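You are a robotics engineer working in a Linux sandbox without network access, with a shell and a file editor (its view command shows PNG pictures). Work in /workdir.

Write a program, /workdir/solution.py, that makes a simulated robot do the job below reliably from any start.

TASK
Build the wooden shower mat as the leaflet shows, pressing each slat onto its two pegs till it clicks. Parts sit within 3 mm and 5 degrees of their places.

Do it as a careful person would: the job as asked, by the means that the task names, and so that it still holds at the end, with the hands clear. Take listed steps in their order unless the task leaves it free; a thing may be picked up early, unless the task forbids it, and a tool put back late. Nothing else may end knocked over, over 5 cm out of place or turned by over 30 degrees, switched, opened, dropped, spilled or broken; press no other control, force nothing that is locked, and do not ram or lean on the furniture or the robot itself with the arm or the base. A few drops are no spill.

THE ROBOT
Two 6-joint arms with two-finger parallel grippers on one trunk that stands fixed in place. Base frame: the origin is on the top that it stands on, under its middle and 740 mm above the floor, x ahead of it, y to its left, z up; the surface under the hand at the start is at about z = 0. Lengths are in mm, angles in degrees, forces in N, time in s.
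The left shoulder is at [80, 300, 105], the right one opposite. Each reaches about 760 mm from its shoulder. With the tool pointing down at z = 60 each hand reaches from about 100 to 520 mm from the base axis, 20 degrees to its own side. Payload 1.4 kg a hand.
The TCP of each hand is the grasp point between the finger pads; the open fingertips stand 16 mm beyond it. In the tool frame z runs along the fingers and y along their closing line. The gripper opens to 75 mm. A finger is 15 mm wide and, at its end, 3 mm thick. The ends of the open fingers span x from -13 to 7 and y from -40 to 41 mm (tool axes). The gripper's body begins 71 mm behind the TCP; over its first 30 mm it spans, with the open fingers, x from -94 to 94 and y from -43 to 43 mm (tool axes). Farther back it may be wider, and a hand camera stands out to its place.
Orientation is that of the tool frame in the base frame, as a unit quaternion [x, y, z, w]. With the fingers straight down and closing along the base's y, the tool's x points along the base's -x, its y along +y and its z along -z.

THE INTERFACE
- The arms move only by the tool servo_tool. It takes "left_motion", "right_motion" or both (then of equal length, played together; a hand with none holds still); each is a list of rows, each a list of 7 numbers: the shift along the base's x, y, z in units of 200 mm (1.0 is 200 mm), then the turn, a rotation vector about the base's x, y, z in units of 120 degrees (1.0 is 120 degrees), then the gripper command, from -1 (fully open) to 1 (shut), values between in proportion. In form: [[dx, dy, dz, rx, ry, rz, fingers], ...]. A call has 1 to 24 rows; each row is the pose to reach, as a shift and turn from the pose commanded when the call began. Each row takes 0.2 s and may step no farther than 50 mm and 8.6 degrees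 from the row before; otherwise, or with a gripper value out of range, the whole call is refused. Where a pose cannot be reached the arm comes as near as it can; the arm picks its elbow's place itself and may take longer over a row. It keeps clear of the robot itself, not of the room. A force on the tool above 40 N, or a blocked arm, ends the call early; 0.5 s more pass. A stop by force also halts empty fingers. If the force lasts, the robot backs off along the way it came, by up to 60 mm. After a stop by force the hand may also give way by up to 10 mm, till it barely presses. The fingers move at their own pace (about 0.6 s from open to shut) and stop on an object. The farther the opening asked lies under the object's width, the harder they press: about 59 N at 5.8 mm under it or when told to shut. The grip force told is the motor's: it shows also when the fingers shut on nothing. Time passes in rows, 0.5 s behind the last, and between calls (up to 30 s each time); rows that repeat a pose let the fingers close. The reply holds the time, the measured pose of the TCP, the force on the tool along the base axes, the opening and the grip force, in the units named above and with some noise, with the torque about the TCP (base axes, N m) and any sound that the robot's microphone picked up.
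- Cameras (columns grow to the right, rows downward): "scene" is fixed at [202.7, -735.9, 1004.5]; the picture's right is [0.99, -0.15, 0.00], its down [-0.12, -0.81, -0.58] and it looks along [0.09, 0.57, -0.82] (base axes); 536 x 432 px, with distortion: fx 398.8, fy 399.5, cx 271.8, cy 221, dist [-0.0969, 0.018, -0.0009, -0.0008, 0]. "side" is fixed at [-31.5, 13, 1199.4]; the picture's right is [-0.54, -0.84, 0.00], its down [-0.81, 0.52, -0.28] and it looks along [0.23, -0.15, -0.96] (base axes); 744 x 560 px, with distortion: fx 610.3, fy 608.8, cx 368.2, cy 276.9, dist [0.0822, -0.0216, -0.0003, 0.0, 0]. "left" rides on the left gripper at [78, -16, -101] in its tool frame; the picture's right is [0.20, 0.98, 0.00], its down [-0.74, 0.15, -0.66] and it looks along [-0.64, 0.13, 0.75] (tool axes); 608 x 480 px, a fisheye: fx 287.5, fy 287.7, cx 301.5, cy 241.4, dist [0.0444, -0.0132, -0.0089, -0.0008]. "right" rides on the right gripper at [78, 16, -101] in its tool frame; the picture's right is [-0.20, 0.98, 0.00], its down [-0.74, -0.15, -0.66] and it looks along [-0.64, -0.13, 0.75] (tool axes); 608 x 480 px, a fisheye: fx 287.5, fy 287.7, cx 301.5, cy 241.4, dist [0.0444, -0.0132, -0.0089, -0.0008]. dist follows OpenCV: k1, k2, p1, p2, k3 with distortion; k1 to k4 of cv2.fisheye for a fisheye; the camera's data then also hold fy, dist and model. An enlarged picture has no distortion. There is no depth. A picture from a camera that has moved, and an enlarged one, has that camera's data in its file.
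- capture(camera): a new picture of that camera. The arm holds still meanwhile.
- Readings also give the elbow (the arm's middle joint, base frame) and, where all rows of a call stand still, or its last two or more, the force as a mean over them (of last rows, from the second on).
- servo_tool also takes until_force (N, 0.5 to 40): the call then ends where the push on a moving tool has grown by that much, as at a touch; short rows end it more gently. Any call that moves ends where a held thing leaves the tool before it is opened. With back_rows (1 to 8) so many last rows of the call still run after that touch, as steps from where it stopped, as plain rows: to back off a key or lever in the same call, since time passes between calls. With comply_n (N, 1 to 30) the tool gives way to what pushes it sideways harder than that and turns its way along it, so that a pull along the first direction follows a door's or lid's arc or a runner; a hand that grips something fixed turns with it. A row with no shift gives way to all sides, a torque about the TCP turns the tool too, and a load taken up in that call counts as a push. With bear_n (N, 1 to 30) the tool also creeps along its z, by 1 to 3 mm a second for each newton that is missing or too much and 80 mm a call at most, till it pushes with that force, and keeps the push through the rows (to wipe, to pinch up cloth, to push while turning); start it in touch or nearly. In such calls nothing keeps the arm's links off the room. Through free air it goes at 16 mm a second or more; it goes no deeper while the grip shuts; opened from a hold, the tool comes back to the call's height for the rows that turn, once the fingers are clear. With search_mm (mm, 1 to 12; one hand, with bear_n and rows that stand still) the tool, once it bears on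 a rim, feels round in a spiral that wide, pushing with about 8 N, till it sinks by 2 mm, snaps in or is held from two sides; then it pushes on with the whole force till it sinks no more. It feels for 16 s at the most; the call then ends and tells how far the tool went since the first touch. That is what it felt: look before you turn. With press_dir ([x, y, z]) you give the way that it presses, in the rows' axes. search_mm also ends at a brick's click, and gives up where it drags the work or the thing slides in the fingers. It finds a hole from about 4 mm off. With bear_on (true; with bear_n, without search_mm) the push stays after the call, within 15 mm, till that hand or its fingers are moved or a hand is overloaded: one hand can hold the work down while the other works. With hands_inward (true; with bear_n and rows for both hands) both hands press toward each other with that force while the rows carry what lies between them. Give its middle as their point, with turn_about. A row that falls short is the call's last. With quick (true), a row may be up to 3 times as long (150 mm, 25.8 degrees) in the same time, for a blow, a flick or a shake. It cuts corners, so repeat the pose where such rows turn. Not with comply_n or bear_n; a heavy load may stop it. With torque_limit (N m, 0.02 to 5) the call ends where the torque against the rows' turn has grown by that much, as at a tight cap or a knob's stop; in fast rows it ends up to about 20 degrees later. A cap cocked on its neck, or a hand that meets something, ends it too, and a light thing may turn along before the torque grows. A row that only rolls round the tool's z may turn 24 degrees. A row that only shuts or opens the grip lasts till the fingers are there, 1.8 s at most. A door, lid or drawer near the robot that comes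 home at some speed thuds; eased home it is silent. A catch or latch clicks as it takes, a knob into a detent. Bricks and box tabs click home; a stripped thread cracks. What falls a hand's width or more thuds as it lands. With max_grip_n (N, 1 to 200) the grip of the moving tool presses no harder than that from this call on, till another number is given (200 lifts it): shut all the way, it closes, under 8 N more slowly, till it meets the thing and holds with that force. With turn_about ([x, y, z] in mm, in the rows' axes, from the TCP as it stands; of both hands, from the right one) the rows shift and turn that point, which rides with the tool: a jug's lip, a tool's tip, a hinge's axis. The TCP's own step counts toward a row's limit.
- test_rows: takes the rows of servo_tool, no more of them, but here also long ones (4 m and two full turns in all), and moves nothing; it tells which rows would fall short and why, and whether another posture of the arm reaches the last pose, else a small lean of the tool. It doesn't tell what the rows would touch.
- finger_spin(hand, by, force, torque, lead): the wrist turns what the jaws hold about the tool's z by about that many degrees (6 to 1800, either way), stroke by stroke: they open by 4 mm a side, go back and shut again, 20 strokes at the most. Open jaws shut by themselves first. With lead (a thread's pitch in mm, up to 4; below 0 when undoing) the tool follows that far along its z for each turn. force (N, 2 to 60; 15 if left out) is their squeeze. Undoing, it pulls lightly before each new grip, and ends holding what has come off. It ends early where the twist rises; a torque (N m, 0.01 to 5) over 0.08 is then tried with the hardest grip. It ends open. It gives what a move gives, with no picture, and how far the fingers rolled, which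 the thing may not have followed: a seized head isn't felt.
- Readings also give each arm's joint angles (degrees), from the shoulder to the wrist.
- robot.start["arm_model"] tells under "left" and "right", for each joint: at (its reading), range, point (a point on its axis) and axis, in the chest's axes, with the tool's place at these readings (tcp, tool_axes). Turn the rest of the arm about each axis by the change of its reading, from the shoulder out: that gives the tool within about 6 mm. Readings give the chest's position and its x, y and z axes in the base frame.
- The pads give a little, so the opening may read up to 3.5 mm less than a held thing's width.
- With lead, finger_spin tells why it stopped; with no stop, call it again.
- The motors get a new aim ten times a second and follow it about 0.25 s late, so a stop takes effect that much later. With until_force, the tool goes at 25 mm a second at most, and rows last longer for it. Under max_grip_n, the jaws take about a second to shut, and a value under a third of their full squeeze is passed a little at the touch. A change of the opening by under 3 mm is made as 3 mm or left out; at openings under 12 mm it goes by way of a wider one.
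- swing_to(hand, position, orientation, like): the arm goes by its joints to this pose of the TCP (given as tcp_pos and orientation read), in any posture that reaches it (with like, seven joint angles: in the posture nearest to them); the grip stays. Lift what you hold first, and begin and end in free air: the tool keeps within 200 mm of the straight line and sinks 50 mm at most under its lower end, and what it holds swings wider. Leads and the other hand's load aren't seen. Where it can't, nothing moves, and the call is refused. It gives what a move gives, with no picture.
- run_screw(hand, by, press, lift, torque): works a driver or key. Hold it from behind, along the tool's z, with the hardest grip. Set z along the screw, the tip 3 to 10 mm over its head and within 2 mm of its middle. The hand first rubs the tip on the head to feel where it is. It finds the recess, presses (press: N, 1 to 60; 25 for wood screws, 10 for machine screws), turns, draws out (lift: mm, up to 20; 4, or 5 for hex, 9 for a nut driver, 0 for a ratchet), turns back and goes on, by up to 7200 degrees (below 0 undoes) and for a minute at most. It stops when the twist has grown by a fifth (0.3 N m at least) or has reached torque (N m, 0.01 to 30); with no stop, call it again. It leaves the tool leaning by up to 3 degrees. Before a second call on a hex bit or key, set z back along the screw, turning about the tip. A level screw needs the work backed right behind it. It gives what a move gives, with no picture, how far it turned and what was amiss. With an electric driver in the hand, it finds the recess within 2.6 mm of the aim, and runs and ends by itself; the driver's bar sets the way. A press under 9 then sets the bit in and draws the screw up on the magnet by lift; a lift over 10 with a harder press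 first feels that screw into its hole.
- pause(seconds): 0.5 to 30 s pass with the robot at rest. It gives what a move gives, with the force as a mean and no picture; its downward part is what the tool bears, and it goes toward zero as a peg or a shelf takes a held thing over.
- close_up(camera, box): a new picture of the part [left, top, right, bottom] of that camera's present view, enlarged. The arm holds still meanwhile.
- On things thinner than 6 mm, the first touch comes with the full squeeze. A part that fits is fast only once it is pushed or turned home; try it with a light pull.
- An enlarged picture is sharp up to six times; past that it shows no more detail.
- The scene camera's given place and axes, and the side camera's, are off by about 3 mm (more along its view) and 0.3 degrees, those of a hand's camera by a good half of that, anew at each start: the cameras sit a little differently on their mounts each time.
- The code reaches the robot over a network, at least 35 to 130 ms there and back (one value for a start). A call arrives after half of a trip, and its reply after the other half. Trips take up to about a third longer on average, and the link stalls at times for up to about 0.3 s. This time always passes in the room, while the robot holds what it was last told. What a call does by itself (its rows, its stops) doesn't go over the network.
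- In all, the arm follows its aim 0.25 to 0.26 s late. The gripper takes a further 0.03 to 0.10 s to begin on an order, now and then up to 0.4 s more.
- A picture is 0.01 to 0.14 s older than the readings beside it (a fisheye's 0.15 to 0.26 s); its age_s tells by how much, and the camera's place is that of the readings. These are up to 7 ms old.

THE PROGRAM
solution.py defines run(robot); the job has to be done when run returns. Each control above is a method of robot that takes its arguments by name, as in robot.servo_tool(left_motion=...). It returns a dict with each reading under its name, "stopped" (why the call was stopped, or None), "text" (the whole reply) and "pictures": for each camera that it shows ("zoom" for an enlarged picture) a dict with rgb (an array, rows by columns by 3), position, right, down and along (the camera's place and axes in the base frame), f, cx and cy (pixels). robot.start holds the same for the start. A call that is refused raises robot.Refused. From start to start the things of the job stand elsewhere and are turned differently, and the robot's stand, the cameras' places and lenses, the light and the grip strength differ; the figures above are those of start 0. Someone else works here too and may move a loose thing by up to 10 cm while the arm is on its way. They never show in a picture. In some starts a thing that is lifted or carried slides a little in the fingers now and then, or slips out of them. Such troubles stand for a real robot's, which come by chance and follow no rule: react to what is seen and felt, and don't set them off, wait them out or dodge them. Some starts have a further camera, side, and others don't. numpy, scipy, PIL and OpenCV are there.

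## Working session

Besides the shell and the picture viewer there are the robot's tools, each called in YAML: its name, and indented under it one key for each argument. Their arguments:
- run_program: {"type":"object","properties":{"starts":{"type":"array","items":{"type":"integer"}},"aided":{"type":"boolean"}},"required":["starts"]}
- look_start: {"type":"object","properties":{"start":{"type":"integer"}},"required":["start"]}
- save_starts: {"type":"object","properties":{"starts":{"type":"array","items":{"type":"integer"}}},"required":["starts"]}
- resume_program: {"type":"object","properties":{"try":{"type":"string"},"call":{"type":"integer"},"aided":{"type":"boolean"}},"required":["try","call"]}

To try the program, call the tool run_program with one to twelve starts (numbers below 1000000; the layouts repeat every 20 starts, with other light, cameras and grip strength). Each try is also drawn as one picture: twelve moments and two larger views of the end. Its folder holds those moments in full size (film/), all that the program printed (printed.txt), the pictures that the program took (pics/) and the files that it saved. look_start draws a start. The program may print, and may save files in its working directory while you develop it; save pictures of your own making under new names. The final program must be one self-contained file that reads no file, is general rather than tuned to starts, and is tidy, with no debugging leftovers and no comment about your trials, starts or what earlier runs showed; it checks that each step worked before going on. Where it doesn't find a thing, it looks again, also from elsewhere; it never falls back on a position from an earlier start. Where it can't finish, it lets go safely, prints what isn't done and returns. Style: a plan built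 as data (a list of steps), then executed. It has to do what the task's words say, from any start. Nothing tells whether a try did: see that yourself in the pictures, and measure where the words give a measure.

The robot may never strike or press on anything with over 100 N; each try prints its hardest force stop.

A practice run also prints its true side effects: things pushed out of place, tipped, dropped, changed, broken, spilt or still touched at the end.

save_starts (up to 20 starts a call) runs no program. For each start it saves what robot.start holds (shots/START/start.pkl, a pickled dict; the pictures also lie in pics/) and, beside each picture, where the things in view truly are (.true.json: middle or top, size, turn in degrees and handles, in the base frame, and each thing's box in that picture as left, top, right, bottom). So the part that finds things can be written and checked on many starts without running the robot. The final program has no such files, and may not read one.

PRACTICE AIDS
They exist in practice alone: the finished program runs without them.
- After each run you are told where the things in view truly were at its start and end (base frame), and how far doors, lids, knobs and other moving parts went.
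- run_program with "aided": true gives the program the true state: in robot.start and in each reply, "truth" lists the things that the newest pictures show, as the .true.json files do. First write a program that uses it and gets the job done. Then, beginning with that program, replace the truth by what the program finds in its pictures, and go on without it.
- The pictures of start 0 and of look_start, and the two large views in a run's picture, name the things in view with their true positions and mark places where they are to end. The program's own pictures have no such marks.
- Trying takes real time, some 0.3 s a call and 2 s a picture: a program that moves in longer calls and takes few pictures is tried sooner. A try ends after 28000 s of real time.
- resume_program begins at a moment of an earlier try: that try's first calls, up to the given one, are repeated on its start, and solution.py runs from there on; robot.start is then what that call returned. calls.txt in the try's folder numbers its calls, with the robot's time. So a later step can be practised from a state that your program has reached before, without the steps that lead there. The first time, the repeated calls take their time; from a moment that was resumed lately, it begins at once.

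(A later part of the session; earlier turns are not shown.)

```bash
cd /workdir && ls -la . src old v | head -120
```

```text
.:
total 140
drwxr-xr-x  9 agent agent  4096 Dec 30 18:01 .
drwxr-xr-x 22 root  root   4096 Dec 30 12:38 ..
-rw-r--r--  1 agent agent  1247 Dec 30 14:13 dev.py
-rw-r--r--  1 agent agent  1007 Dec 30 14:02 geo.py
-rw-r--r--  1 agent agent  1275 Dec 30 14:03 kin.py
-rw-r--r--  1 agent agent   727 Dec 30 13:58 mont.py
drwxr-xr-x  3 agent agent  4096 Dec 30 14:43 old
drwxr-xr-x  2 agent agent  4096 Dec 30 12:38 pics
drwxr-xr-x 20 agent agent  4096 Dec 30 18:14 runs
drwxr-xr-x 22 agent agent  4096 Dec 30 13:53 shots
-rw-r--r--  1 agent agent 35400 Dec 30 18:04 solution.py
drwxr-xr-x  2 agent agent  4096 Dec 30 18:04 src
drwxr-xr-x  3 agent agent  4096 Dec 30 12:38 start0
-rw-r--r--  1 agent agent   757 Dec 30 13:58 summ.py
-rw-r--r--  1 agent agent   864 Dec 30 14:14 t1.py
-rw-r--r--  1 agent agent  1707 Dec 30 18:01 t10.py
-rw-r--r--  1 agent agent  1569 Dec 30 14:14 t2.py
-rw-r--r--  1 agent agent   934 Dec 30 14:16 t3.py
-rw-r--r--  1 agent agent  1474 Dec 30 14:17 t4.py
-rw-r--r--  1 agent agent   570 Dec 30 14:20 t5.py
-rw-r--r--  1 agent agent   944 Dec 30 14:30 t6.py
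-rw-r--r--  1 agent agent  1097 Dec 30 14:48 t7.py
-rw-r--r--  1 agent agent  1863 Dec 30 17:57 t8.py
-rw-r--r--  1 agent agent  1499 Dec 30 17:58 t9.py
drwxr-xr-x  2 agent agent  4096 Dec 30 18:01 v

old:
total 24
drwxr-xr-x 3 agent agent 4096 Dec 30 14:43 .
drwxr-xr-x 9 agent agent 4096 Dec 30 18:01 ..
-rw-r--r-- 1 agent agent 1754 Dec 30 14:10 exp1.py
-rw-r--r-- 1 agent agent 2930 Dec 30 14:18 exp2.py
-rw-r--r-- 1 agent agent 2939 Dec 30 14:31 exp3.py
drwxr-xr-x 2 agent agent 4096 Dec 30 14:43 src1

src:
total 68
drwxr-xr-x 2 agent agent  4096 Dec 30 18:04 .
drwxr-xr-x 9 agent agent  4096 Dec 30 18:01 ..
-rw-r--r-- 1 agent agent  5004 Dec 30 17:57 a_geom.py
-rw-r--r-- 1 agent agent 22045 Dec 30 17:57 b_vision.py
-rw-r--r-- 1 agent agent  7223 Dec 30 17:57 c_arm.py
-rw-r--r-- 1 agent agent  3995 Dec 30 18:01 d_bench.py
-rw-r--r-- 1 agent agent  4037 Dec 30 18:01 e_plan.py
-rw-r--r-- 1 agent agent  1101 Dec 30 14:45 exp4.py
-rw-r--r-- 1 agent agent   810 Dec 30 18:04 exp5.py
-rw-r--r-- 1 agent agent   318 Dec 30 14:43 exp_common.py

v:
total 76892
drwxr-xr-x 2 agent agent    4096 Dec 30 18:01 .
drwxr-xr-x 9 agent agent    4096 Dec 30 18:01 ..
-rw-r--r-- 1 agent agent 3579710 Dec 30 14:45 a.png
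-rw-r--r-- 1 agent agent 1561582 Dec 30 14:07 b.png
-rw-r--r-- 1 agent agent 2498842 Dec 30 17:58 h0.png
-rw-r--r-- 1 agent agent 2415209 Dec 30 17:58 h1.png
-rw-r--r-- 1 agent agent 2478176 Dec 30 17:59 h10.png
-rw-r--r-- 1 agent agent 2705242 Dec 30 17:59 h11.png
-rw-r--r-- 1 agent agent 2476062 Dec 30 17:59 h12.png
-rw-r--r-- 1 agent agent 2408103 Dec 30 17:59 h17.png
-rw-r--r-- 1 agent agent 2772831 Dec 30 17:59 h18.png
-rw-r--r-- 1 agent agent 2655871 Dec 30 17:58 h2.png
-rw-r--r-- 1 agent agent 2657134 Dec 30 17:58 h5.png
-rw-r--r-- 1 agent agent 2703644 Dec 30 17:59 h6.png
-rw-r--r-- 1 agent agent 2441423 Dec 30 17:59 h9.png
-rw-r--r-- 1 agent agent    1675 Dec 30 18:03 p1.txt
-rw-r--r-- 1 agent agent    1678 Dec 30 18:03 p2.txt
-rw-r--r-- 1 agent agent 2234656 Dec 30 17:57 s0.png
-rw-r--r-- 1 agent agent 2526487 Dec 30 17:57 s1.png
-rw-r--r-- 1 agent agent 2428789 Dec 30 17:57 s10.png
-rw-r--r-- 1 agent agent 2347224 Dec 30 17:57 s11.png
-rw-r--r-- 1 agent agent 2313060 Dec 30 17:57 s12.png
-rw-r--r-- 1 agent agent 2437760 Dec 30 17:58 s17.png
-rw-r--r-- 1 agent agent 2306493 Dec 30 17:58 s18.png
-rw-r--r-- 1 agent agent 2289889 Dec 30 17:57 s2.png
-rw-r--r-- 1 agent agent 2486152 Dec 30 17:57 s5.png
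-rw-r--r-- 1 agent agent 2361343 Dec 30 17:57 s6.png
-rw-r--r-- 1 agent agent 2416519 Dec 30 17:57 s9.png
-rw-r--r-- 1 agent agent 2068187 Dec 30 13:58 scene0.png
-rw-r--r-- 1 agent agent 2040261 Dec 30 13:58 scene12.png
-rw-r--r-- 1 agent agent  662981 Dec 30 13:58 scene18.png
-rw-r--r-- 1 agent agent 2098262 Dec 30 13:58 scene6.png
-rw-r--r-- 1 agent agent 3672377 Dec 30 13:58 side0.png
-rw-r--r-- 1 agent agent 3672496 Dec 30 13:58 side12.png
-rw-r--r-- 1 agent agent 1217666 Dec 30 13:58 side18.png
-rw-r--r-- 1 agent agent 3721537 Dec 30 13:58 side6.png
```

```bash
cd /workdir && cat src/a_geom.py src/b_vision.py
```

```text
import itertools

import cv2
import numpy as np
from scipy.optimize import linear_sum_assignment
from scipy.spatial import ConvexHull
from scipy.spatial.transform import Rotation


# ---------------------------------------------------------------- poses (4 x 4, mm)

def pose(position=(0, 0, 0), rotation=None):
    result = np.eye(4)
    result[:3, 3] = position
    if rotation is not None:
        result[:3, :3] = rotation
    return result


def turn(vector):
    """The rotation matrix of a rotation vector in degrees."""
    return cv2.Rodrigues(np.radians(np.asarray(vector, float)))[0]


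def turn_vector(rotation):
    return np.degrees(Rotation.from_matrix(rotation).as_rotvec())


def flat_pose(x, y, z, yaw=0.0):
    return pose((x, y, z), turn((0, 0, yaw)))


def inverse(frame):
    return pose(-frame[:3, :3].T @ frame[:3, 3], frame[:3, :3].T)


def apply(frame, points):
    return np.asarray(points) @ frame[:3, :3].T + frame[:3, 3]


def difference(start, end):
    """Shift and turn (base axes) that lead from one pose to another."""
    return np.r_[end[:3, 3] - start[:3, 3], turn_vector(end[:3, :3] @ start[:3, :3].T)]


def displaced(frame, step):
    return pose(frame[:3, 3] + step[:3], turn(step[3:]) @ frame[:3, :3])


def raised(frame, height):
    return pose((0, 0, height)) @ frame


def pointing_down(yaw=0.0, pitch=0.0):
    """The tool's orientation with the fingers down, leaning their tips by pitch toward the heading yaw."""
    return turn((0, 0, yaw)) @ turn((0, -pitch, 0)) @ np.diag([-1.0, 1.0, -1.0])


def yaw_of(frame):
    return np.degrees(np.arctan2(frame[1, 0], frame[0, 0]))


def tilt_of(frame):
    return np.degrees(np.arccos(np.clip(frame[2, 2], -1, 1)))


def norm(vector):
    return float(np.linalg.norm(vector))


# ---------------------------------------------------------------- kinematics

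class Chain:
    """The six joints of one arm, from the model that the robot tells."""

    def __init__(self, start, hand):
        model = start["arm_model"][hand]
        chest = pose(start["chest position"], np.array(start["chest axes"]).T)
        self.used = [j for j, (low, high) in enumerate(model["range"]) if high > low]
        self.rest = np.array(model["at"])[self.used]
        self.limits = np.array(model["range"])[self.used]
        self.points = apply(chest, np.array(model["point"])[self.used])
        axes = np.array(model["axis"])[self.used] @ chest[:3, :3].T
        self.axes = axes / np.linalg.norm(axes, axis=1, keepdims=True)
        tool_axes = Rotation.from_matrix(np.array(model["tool_axes"]).T).as_matrix()
        self.tool = chest @ pose(model["tcp"], tool_axes)

    def joints(self, angles):
        """The tool's pose, and a point and the axis of each joint."""
        frame, points, axes = np.eye(4), [], []
        for point, axis, change in zip(self.points, self.axes, angles - self.rest):
            points.append(apply(frame, point))
            axes.append(frame[:3, :3] @ axis)
            rotation = turn(axis * change)
            frame = frame @ pose(point - rotation @ point, rotation)
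        return frame @ self.tool, np.array(points), np.array(axes)

    def forward(self, angles):
        return self.joints(angles)[0]

    def jacobian(self, angles):
        """The tool's pose, and its shift (mm) and turn (degrees) per degree of each joint."""
        frame, points, axes = self.joints(angles)
        return frame, np.vstack([np.radians(np.cross(axes, frame[:3, 3] - points)).T, axes.T])

    def facing(self, target):
        """Angles to start a search from: the arm at rest, swung toward the target and rolled like it."""
        angles = self.rest.copy()
        (x0, y0, _), (x1, y1, _) = (frame[:3, 3] - self.points[0] for frame in (self.tool, target))
        angles[0] += np.degrees(np.arctan2(y1, x1) - np.arctan2(y0, x0)) * self.axes[0, 2]
        frame, _, axes = self.joints(angles)
        angles[5] += difference(frame, target)[3:] @ axes[5]
        return np.clip(angles, *self.limits.T)

    def solve(self, target, seed, error=0.0, margin=0.0):
        """Readings at which the tool is at the target, given the joints' error, and by how much they miss it."""
        angles, weight = seed, np.array([1, 1, 1, 3, 3, 3])
        low, high = self.limits[:, 0] + margin, self.limits[:, 1] - margin
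        for _ in range(30):
            frame, jacobian = self.jacobian(angles + error)
            miss = difference(frame, target) * weight
            if norm(miss) < 0.01:
                break
            jacobian = jacobian * weight[:, None]
            slope = jacobian.T @ miss
            jacobian[:, ((angles <= low) & (slope < 0)) | ((angles >= high) & (slope > 0))] = 0
            step = np.linalg.solve(jacobian.T @ jacobian + 0.02 * np.eye(6), jacobian.T @ miss)
            before, angles = angles, np.clip(angles + step * 25 / max(np.abs(step).max(), 25), low, high)
            if norm(angles - before) < 0.005:
                break
        return angles, norm(miss)


# ---------------------------------------------------------------- the kit (mm, in the grid's frame)

SLAT = np.array([140.0, 40.0, 16.0])
BOARD_TOP, BAR_TOP, PEG_TOP, STOP_TOP = 12.0, 18.0, 28.0, 18.5
HOME_HEIGHT = 26.8      # of the middle of a slat that has clicked
BOARD_HALF = (165.0, 430.0)
LEAFLET_HALF = 250.0
PEG_RADIUS, PEG_OFFSET = 4.4, 45.0
COLOURS = {"cream": (190, 158, 110), "orange": (165, 93, 48), "brown": (72, 48, 38),
           "board": (125, 128, 118), "bar": (54, 54, 54), "peg": (205, 200, 190),
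           "stop": (200, 158, 50), "table": (190, 172, 142), "other": (40, 40, 40)}
MATERIALS = list(COLOURS)


def box(frame, size, material):
    return frame, np.asarray(size, float) / 2, MATERIALS.index(material)


def block(x, y, length, width, low, high, material, yaw=0.0):
    return box(flat_pose(0, 0, 0, yaw) @ pose((x, y, (low + high) / 2)), (length, width, high - low), material)


def moved(frame, boxes):
    return [(frame @ own, half, material) for own, half, material in boxes]


def slat_model(colour):
    return [box(np.eye(4), SLAT, colour)]


def seat_pose(quarter, across):
    """Where a slat sits when it is home."""
    return flat_pose(0, 0, 0, 90 * quarter) @ pose((76, across, HOME_HEIGHT))


def grid_model():
    boxes = [block(0, 0, 304, 6, BOARD_TOP, BAR_TOP, "bar", yaw) for yaw in (0, 90)]
    for yaw in (0, 90, 180, 270):
        boxes.append(block(149, 0, 6, 304, BOARD_TOP, BAR_TOP, "bar", yaw))
        boxes += [block(x, 76, 16, 152, BOARD_TOP, BAR_TOP, "bar", yaw) for x in (31, 121)]
        boxes += [block(76, y, 152, 6, BOARD_TOP, BAR_TOP - 1, "bar", yaw) for y in (26, 76, 126)]
    return boxes


def stop_model():
    return [block(157, y, 8, length, BOARD_TOP, STOP_TOP, "stop", yaw)
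            for yaw in (0, 90, 180, 270) for y, length in ((0, 36), (142, 38), (-142, 38))]


def board_model():
    return [block(0, 0, 2 * BOARD_HALF[0], 2 * BOARD_HALF[1], 0, BOARD_TOP, "board"),
            block(0, 0, 3000, 3000, -20, 0, "table")]


def leaflet_model():
    """The room behind the grid that is left to the leaflet, which leans back there."""
    return [box(pose((270, 0, 133), turn((0, -54, 0))), (326, 2 * LEAFLET_HALF, 4), "other")]


PEGS = np.array([apply(seat_pose(quarter, across), (along, 0, 0))[:2]
                 for quarter in range(4) for across in (26, 76, 126) for along in (-PEG_OFFSET, PEG_OFFSET)])


def peg_model():
    return [block(x, y, 2 * PEG_RADIUS, 2 * PEG_RADIUS, BAR_TOP, PEG_TOP, "peg") for x, y in PEGS]


# ---------------------------------------------------------------- pictures

def features(rgb):
    """Brightness and two hues on a log scale, where light and colour cast only add a constant."""
    red, green, blue = np.moveaxis(np.log(np.asarray(rgb, np.float32) + 10), -1, 0)
    return np.stack([(red + green + blue) / 6, 1.5 * (red - green), green - blue], -1)


LOOKS = features(list(COLOURS.values()))
FINGER = np.array([(x, y, z) for z, xs, ys in ((18, (-6, 7), (-1.5, 5)), (-7, (-30, 8), (-1.5, 10)),
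                                               (-62, (-62, 10), (-1.5, 31)))
                   for x in xs for y in ys], float)


class View:
    """A picture with its camera's pose; for a hand's camera, with the parts that the hand hides."""

    def __init__(self, picture, tool=None, gap=None):
        self.rgb = picture["rgb"]
        self.image = features(cv2.GaussianBlur(self.rgb.astype(np.float32), (0, 0), 0.7))
        axes = np.array([picture["right"], picture["down"], picture["along"]]).T
        self.camera = pose(picture["position"], Rotation.from_matrix(axes).as_matrix())
        self.focal = np.array([picture["f"], picture.get("fy", picture["f"])])
        self.centre = np.array([picture["cx"], picture["cy"]])
        self.model, self.dist = picture.get("model"), picture.get("dist")
        self.tool, self.tint = tool, np.zeros(3)
        self.clear = np.full(self.rgb.shape[:2], 255, np.uint8)
        if self.model == "fisheye":
            cv2.circle(self.clear, tuple(int(c) for c in self.centre), 515, 0, 400)
        if tool is not None:
            self.hide_hand(gap)
        self.clear = cv2.erode(self.clear, np.ones((5, 5), np.uint8), borderValue=0)

    def correct(self, tool):
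        """Carry the camera along to a better estimate of the tool's pose."""
        self.camera, self.tool = tool @ inverse(self.tool) @ self.camera, tool

    def hide_hand(self, gap):
        shares = np.linspace(0, 1, 8)[:, None, None, None]
        for side in (-1, 1):
            corners = (FINGER + (0, gap / 2, 0)) * (1, side, 1)
            points = (corners[:, None] * shares + corners[None] * (1 - shares)).reshape(-1, 3)
            hull = cv2.convexHull(self.project(apply(self.tool, points)).round().astype(np.int32))
            cv2.fillConvexPoly(self.clear, hull, 0)
        rim = self.project(apply(self.tool, [(18, y, -70) for y in np.linspace(-70, 70, 15)]))
        below = rim[[-1, 0]] * (3, 1) + (-2 * self.centre[0], 4 * self.rgb.shape[0])
        cv2.fillPoly(self.clear, [np.vstack([rim, below]).round().astype(np.int32)], 0)

    def project(self, points):
        x, y, z = np.moveaxis(apply(inverse(self.camera), points), -1, 0)
        if self.model == "fisheye":
            radius = np.maximum(np.hypot(x, y), 1e-9)
            angle = np.minimum(np.arctan2(radius, z), 1.4)
            scale = angle * np.polyval(np.r_[self.dist[::-1], 1], angle ** 2) / radius
            x, y = x * scale, y * scale
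        else:
            x, y = x / np.maximum(z, 1.0), y / np.maximum(z, 1.0)
            if self.model is not None:
                k1, k2, p1, p2, k3 = self.dist
                r2 = np.minimum(x * x + y * y, 2.0)
                scale = 1 + r2 * (k1 + r2 * (k2 + r2 * k3))
                x, y = (x * scale + 2 * p1 * x * y + p2 * (r2 + 2 * x * x),
                        y * scale + p1 * (r2 + 2 * y * y) + 2 * p2 * x * y)
        return np.clip(np.stack([x, y], -1) * self.focal + self.centre, -1e4, 1e4)

    def sample(self, pixels):
        pixels = pixels.astype(np.float32)
        return cv2.remap(self.image, pixels[..., 0], pixels[..., 1], cv2.INTER_LINEAR,
                         borderMode=cv2.BORDER_REPLICATE)

    def shows(self, pixels):
        height, width = self.clear.shape
        columns, rows = np.moveaxis(pixels.round().astype(int), -1, 0)
        return self.clear[rows.clip(0, height - 1), columns.clip(0, width - 1)] > 0


def cast(eye, targets, boxes):
    """The first box on the way from the eye through each target (-1: none), and its depth (1: the target)."""
    rays = (targets - eye).astype(np.float32)
    depth, first = np.full(len(rays), np.inf, np.float32), np.full(len(rays), -1)
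    for index, (frame, half, _) in enumerate(boxes):
        origin = ((eye - frame[:3, 3]) @ frame[:3, :3]).astype(np.float32)[:, None]
        slope = 1 / (frame[:3, :3].T.astype(np.float32) @ rays.T + np.float32(1e-9))
        middle, reach = -origin * slope, np.abs(slope) * half.astype(np.float32)[:, None]
        enter, leave = (middle - reach).max(0), (middle + reach).min(0)
        hit = (enter < leave) & (enter > 0) & (enter < depth)
        depth[hit], first[hit] = enter[hit], index
    return first, depth


def outline(boxes, eye, spacing):
    """Points on the boxes' outlines as seen from the eye, with the edge's direction and the box's number."""
    points, directions, owners = [np.zeros((0, 3))], [np.zeros((0, 3))], [np.zeros(0, int)]
    for index, (frame, half, material) in enumerate(boxes):
        if MATERIALS[material] in ("peg", "table", "other"):
            continue
        local_eye = apply(inverse(frame), eye)
        for axis, a, b in ((0, 1, 2), (1, 2, 0), (2, 0, 1)):
            count = max(2, int(2 * half[axis] / spacing))
            for sign_a, sign_b in itertools.product((-1, 1), repeat=2):
                if (sign_a * local_eye[a] > half[a]) == (sign_b * local_eye[b] > half[b]):
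                    continue
                line = np.zeros((count, 3))
                line[:, axis] = ((np.arange(count) + 0.5) * 2 / count - 1) * half[axis]
                line[:, a], line[:, b] = sign_a * half[a], sign_b * half[b]
                points.append(apply(frame, line))
                directions.append(np.tile(frame[:3, axis], (count, 1)))
                owners.append(np.full(count, index))
    return np.vstack(points), np.vstack(directions), np.concatenate(owners)


class Edges:
    """The visible edges of a body in one view, and where the picture has them."""

    def __init__(self, view, body, others, spacing, reach):
        self.view = view
        eye, boxes = view.camera[:3, 3], body + others
        points, directions, owners = outline(body, eye, spacing)
        keep = view.shows(view.project(points))
        points, directions, owners = points[keep], directions[keep], owners[keep]
        across = np.cross(directions, points - eye)
        across /= np.linalg.norm(across, axis=1, keepdims=True)
        pixels = view.project(points)
        tangents = view.project(points + 0.1 * directions) - pixels
        normals = tangents[:, ::-1] * (1, -1) / np.linalg.norm(tangents, axis=1, keepdims=True)
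        scale = ((view.project(points + 0.1 * across) - pixels) * normals).sum(1) * 10
        across = across / scale[:, None]
        materials = np.array([material for _, _, material in boxes] + [-1])
        hits = [cast(eye, points + across * offset, boxes) for offset in (-2.5, -0.3, 0.3, 2.5)]
        seen = [materials[first] for first, _ in hits]
        keep = (seen[0] == seen[1]) & (seen[2] == seen[3]) & (seen[1] != seen[2])
        keep &= np.minimum(hits[1][1], hits[2][1]) > 1 - 12 / np.linalg.norm(points - eye, axis=1)
        keep &= (hits[1][0] == owners) | (hits[2][0] == owners)
        for side in seen[1:3]:
            keep &= (side >= 0) & (side != MATERIALS.index("peg")) & (side != MATERIALS.index("other"))
        self.points, self.normals, self.pixels = points[keep], normals[keep], pixels[keep]
        self.directions, self.owners, self.scale = directions[keep], owners[keep], np.abs(scale[keep])
        self.sides = np.stack([seen[1][keep], seen[2][keep]], 1)
        self.found = self.search(LOOKS[self.sides[:, 1]] - LOOKS[self.sides[:, 0]], reach)

    def search(self, contrast, reach):
        """Up to three places along each normal (pixels; far off: none) with the expected change of colour."""
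        if not len(self.points):
            return np.zeros((0, 3))
        offsets = np.arange(-reach - 2.5, reach + 2.6, 0.5)
        line = self.pixels[:, None] + offsets[:, None] * self.normals[:, None]
        along = self.normals[:, None, ::-1] * (1, -1)
        profile = sum(self.view.sample(line + shift * along) for shift in (-1, 0, 1)) / 3
        size = np.linalg.norm(contrast, axis=1, keepdims=True)
        change = profile[:, 4:] - profile[:, :-4]
        score = (change * (contrast / size)[:, None]).sum(2)
        alike = score > 0.5 * np.linalg.norm(change, axis=2)
        score = np.where(self.view.shows(line[:, 2:-2]), score, 0)
        left, middle, right = score[:, :-2], score[:, 1:-1], score[:, 2:]
        peak = (middle > left) & (middle >= right) & alike[:, 1:-1] & (left != 0) & (right != 0)
        peak &= middle > np.maximum(0.15 * size, 0.025)
        strength = np.where(peak, middle, 0)
        strength[strength < 0.4 * strength.max(1, keepdims=True)] = 0
        place = offsets[3:-3] + 0.25 * (left - right) / np.minimum(left - 2 * middle + right, -1e-9)
        best = np.argsort(-strength, axis=1)[:, :3]
        return np.where(np.take_along_axis(strength, best, 1) > 0, np.take_along_axis(place, best, 1), 1e3)

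    def residuals(self, change):
        """How far each edge point lies from the nearest place found, once the body has moved by change."""
        shift = ((self.view.project(apply(change, self.points)) - self.pixels) * self.normals).sum(1)
        misses = self.found - shift[:, None]
        return np.take_along_axis(misses, np.abs(misses).argmin(1)[:, None], 1)[:, 0]

    def jacobian(self, pivot):
        gradient = np.stack([((self.view.project(self.points + 0.1 * axis) - self.pixels) * self.normals).sum(1)
                             for axis in np.eye(3)], 1) * 10
        return np.hstack([gradient, np.radians(np.cross(self.points - pivot, gradient))])


class Fit:
    """The pose of a body that best matches the edges in some views, starting from a guess.

    doubt: how far off the guess may be (mm and degrees, in the guess's own axes, about pivot).
    reaches: how far the edges are searched in each round (pixels).
    """

    def __init__(self, views, model, guess, doubt, others=(), reaches=(12, 6, 3), spacing=3.0, pivot=None):
        pivot = guess[:3, 3] if pivot is None else pivot
        axes = np.kron(np.eye(2), guess[:3, :3])
        prior = axes @ np.diag(4 / np.asarray(doubt, float) ** 2) @ axes.T
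        self.pose, total = guess, np.zeros(6)
        for reach in reaches:
            fixed = others(self.pose) if callable(others) else list(others)
            self.edges = [Edges(view, moved(self.pose, model), fixed, spacing, reach) for view in views]
            jacobian = np.vstack([edges.jacobian(pivot + total[:3]) for edges in self.edges])
            about, step = pose(pivot + total[:3]), np.zeros(6)
            for width in np.geomspace(reach * 1.2, max(reach / 3, 1.2), 8):
                change = displaced(about, step) @ inverse(about)
                misses = np.concatenate([edges.residuals(change) for edges in self.edges])
                weights = np.maximum(1 - (misses / width) ** 2, 0) ** 2 / max(width / 2, 1) ** 2
                self.information = (jacobian.T * weights) @ jacobian
                step = step + np.linalg.solve(self.information + prior,
                                              jacobian.T @ (weights * misses) - prior @ (total + step))
            change = displaced(about, step) @ inverse(about)
            self.pose, total = change @ self.pose, total + step
        self.misses = np.concatenate([edges.residuals(change) for edges in self.edges])
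        self.count = int((np.abs(self.misses) < 1.5).sum())
        self.share = self.count / max(len(self.misses), 1)
        self.score = np.maximum(1 - (self.misses / 1.5) ** 2, 0).sum() * self.share
        self.spread = np.sqrt(np.diag(axes.T @ np.linalg.inv(self.information + prior) @ axes)) * 2


def plane_points(frame, half_x, half_y, step):
    """A raster of points in a frame's xy plane; rows go along x, columns along y."""
    xs, ys = (np.arange(-round(half / step), round(half / step) + 1) * step for half in (half_x, half_y))
    return apply(frame, np.stack(np.meshgrid(xs, ys, [0.0], indexing="ij"), -1)[:, :, 0])


def detail(image, valid, width):
    """The image less its local mean, so that soft shadows drop out."""
    weight = valid.astype(np.float32)[..., None]
    mean = cv2.GaussianBlur(image * weight, (0, 0), width)
    mean /= cv2.GaussianBlur(weight, (0, 0), width)[..., None] + 1e-3
    return cv2.GaussianBlur((image - mean) * weight, (0, 0), 0.8)


def peaks(score, count, spacing):
    """The indices of the highest local maxima of a map, best first."""
    top = score == cv2.dilate(score, np.ones((spacing, spacing), np.uint8))
    places = np.argwhere(top)
    return places[np.argsort(-score[top])[:count]]


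def grid_shifts(view, model, guess, others, radius, count):
    """Likely poses of the grid near a guess, by matching its pattern in the plane of its bars."""
    step, eye = 2.0, view.camera[:3, 3]
    margin = int(radius / step)
    points = plane_points(raised(guess, BAR_TOP), 180, 180, step)
    boxes = moved(guess, model)
    first, _ = cast(eye, points.reshape(-1, 3), boxes)
    expected = LOOKS[np.array([material for _, _, material in boxes])[first]].reshape(points.shape)
    expected = detail(expected, np.ones(points.shape[:2]), 8)
    wide = plane_points(raised(guess, BAR_TOP), 180 + margin * step, 180 + margin * step, step)
    pixels = view.project(wide)
    valid = view.shows(pixels) & (cast(eye, wide.reshape(-1, 3), others)[0] < 0).reshape(wide.shape[:2])
    rays = wide - eye
    steepness = (np.abs(rays[..., 2]) / np.linalg.norm(rays, axis=2)).astype(np.float32)
    seen = detail(view.sample(pixels), valid, 8) * steepness[..., None] ** 2
    score = cv2.matchTemplate(seen, expected, cv2.TM_CCORR)
    return [guess @ pose((*(place - margin) * step, 0)) for place in peaks(score, count, 5)]


def slat_marks(view, plane, half_x, half_y, count, hidden=()):
    """Places in a plane where a slat-sized patch is more wood-coloured than all that is round it."""
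    step, marks = 2.5, []
    points = plane_points(plane, half_x + 85, half_y + 85, step)
    pixels = view.project(points)
    valid = view.shows(pixels)
    valid &= (cast(view.camera[:3, 3], points.reshape(-1, 3), hidden)[0] < 0).reshape(valid.shape)
    wood = view.sample(pixels) @ np.float32([-0.3, 1.0, 1.3])
    layers = np.stack([wood * valid, valid], -1).astype(np.float32)
    middle = (np.array(wood.shape[::-1]) - 1) / 2
    for yaw in range(0, 180, 5):
        cos, sin = abs(np.cos(np.radians(yaw))), abs(np.sin(np.radians(yaw)))
        size = (np.array([[cos, sin], [sin, cos]]) @ wood.shape[::-1]).astype(int)
        warp = cv2.getRotationMatrix2D(tuple(middle), -yaw, 1)
        warp[:, 2] += (size - 1) / 2 - middle
        turned = cv2.warpAffine(layers, warp, tuple(size))

        def patch(length, width, along=0, across=0):
            sums = np.roll(cv2.blur(turned, (width, length)), (-along, -across), (0, 1))
            return sums[..., 0] / (sums[..., 1] + 1e-3), sums[..., 1]

        pairs = [((17, 9, along, 0), (17, 3, along, side * 11)) for along in (-18, 0, 18) for side in (-1, 1)]
        pairs += [((9, 9, end * 21, 0), (3, 11, end * 31, 0)) for end in (-1, 1)]
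        score = 0
        for inner, outer in pairs:
            (inside, inside_seen), (outside, outside_seen) = patch(*inner), patch(*outer)
            contrast = (inside - outside) / (np.abs(inside - outside) + 0.2)
            score = score + np.where(np.minimum(inside_seen, outside_seen) > 0.4, contrast, 0.15) / len(pairs)
        back = cv2.invertAffineTransform(warp)
        for row, column in peaks(score.astype(np.float32), 3 * count, 15):
            y, x = (back @ (column, row, 1) - middle) * step
            if abs(x) <= half_x and abs(y) <= half_y and score[row, column] > 0.3:
                marks.append((score[row, column], plane @ flat_pose(x, y, 0, yaw)))
    chosen = []
    for _, mark in sorted(marks, key=lambda mark: -mark[0]):
        if len(chosen) < count and not any(overlapping(mark, other) for other in chosen):
            chosen.append(mark)
    return chosen


def axis_distance(one, other):
    """The least distance between the long axes of two slats, seen from above."""
    line = np.linspace(-50, 50, 21)[:, None] * (1, 0, 0)
    return np.linalg.norm((apply(one, line)[:, None] - apply(other, line)[None])[..., :2], axis=2).min()


def overlapping(one, other):
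    return axis_distance(one, other) < 28


def heights(points, boxes):
    """The height of the highest box under each point."""
    eye = np.r_[points[:, :2].mean(0), 3000.0]
    return eye[2] * (1 - np.minimum(cast(eye, points * (1, 1, 0) + (0, 0, BOARD_TOP), boxes)[1], 1.1)
                     * (1 - BOARD_TOP / eye[2]))


def resting_poses(mark, supports):
    """The ways a slat can lie on these supports at a place that is known to a few mm, likeliest first."""
    level = flat_pose(*mark[:2, 3], 0, yaw_of(mark))
    underside = plane_points(pose((0, 0, -SLAT[2] / 2)), 70, 20, 2.0).reshape(-1, 3)
    supports = [one for one in supports if norm(one[0][:2, 3] - mark[:2, 3]) < norm(one[1]) + 75]
    poses = []
    for probe in apply(level, [(0, 0, 0), (0, 5, 0), (0, -5, 0), (8, 0, 0), (-8, 0, 0)]):
        frame = level
        for _ in range(3):
            points = apply(frame, underside)
            points[:, 2] = heights(points, supports).round(1)
            planes = ConvexHull(np.vstack([points, probe - (0, 0, 50)]), qhull_options="QJ").equations
            planes = planes[planes[:, 2] > 0.75]
            plane = planes[np.argmin(-(planes[:, :2] @ probe[:2] + planes[:, 3]) / planes[:, 2])]
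            along = np.cross(np.cross((0, 0, 1), level[:3, 0]), plane[:3])
            along /= norm(along)
            height = (SLAT[2] / 2 - plane[:2] @ level[:2, 3] - plane[3]) / plane[2]
            frame = pose((*level[:2, 3], height), np.array([along, np.cross(plane[:3], along), plane[:3]]).T)
            if tilt_of(frame) < 12:
                break
        if all(norm(difference(frame, other)) > 3 for other in poses):
            poses.append(frame)
    return poses


def tint_of(view, grid):
    """How the light and the camera shift colours in this picture, from the look of the board."""
    pixels = view.project(plane_points(raised(grid, BOARD_TOP), 155, 420, 6))
    looks = view.sample(pixels)[view.shows(pixels)]
    if len(looks) < 100:
        return np.zeros(3)
    looks = looks[looks[:, 0] > np.percentile(looks[:, 0], 35)]
    return np.median(looks[looks[:, 1] <= np.percentile(looks[:, 1], 50)], axis=0) - LOOKS[MATERIALS.index("board")]


def slat_colour(views, frame, hidden):
    """The colour of the slat that lies there, or None if it isn't one."""
    points = plane_points(frame @ pose((0, 0, SLAT[2] / 2)), 55, 12, 3).reshape(-1, 1, 3)
    looks = []
    for view in views:
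        pixels = view.project(points)
        depth = cast(view.camera[:3, 3], points[:, 0], hidden)[1]
        looks.append(view.sample(pixels)[view.shows(pixels) & (depth[:, None] > 1)] - view.tint)
    looks = np.vstack(looks)
    if len(looks) < 60:
        return None
    distances = np.linalg.norm((LOOKS - np.median(looks, axis=0)) * (0.5, 1, 1), axis=1)
    distances[[MATERIALS.index(name) for name in ("stop", "peg", "table")]] = np.inf
    return MATERIALS[distances.argmin()] if distances.argmin() < 3 and distances.min() < 0.4 else None
```

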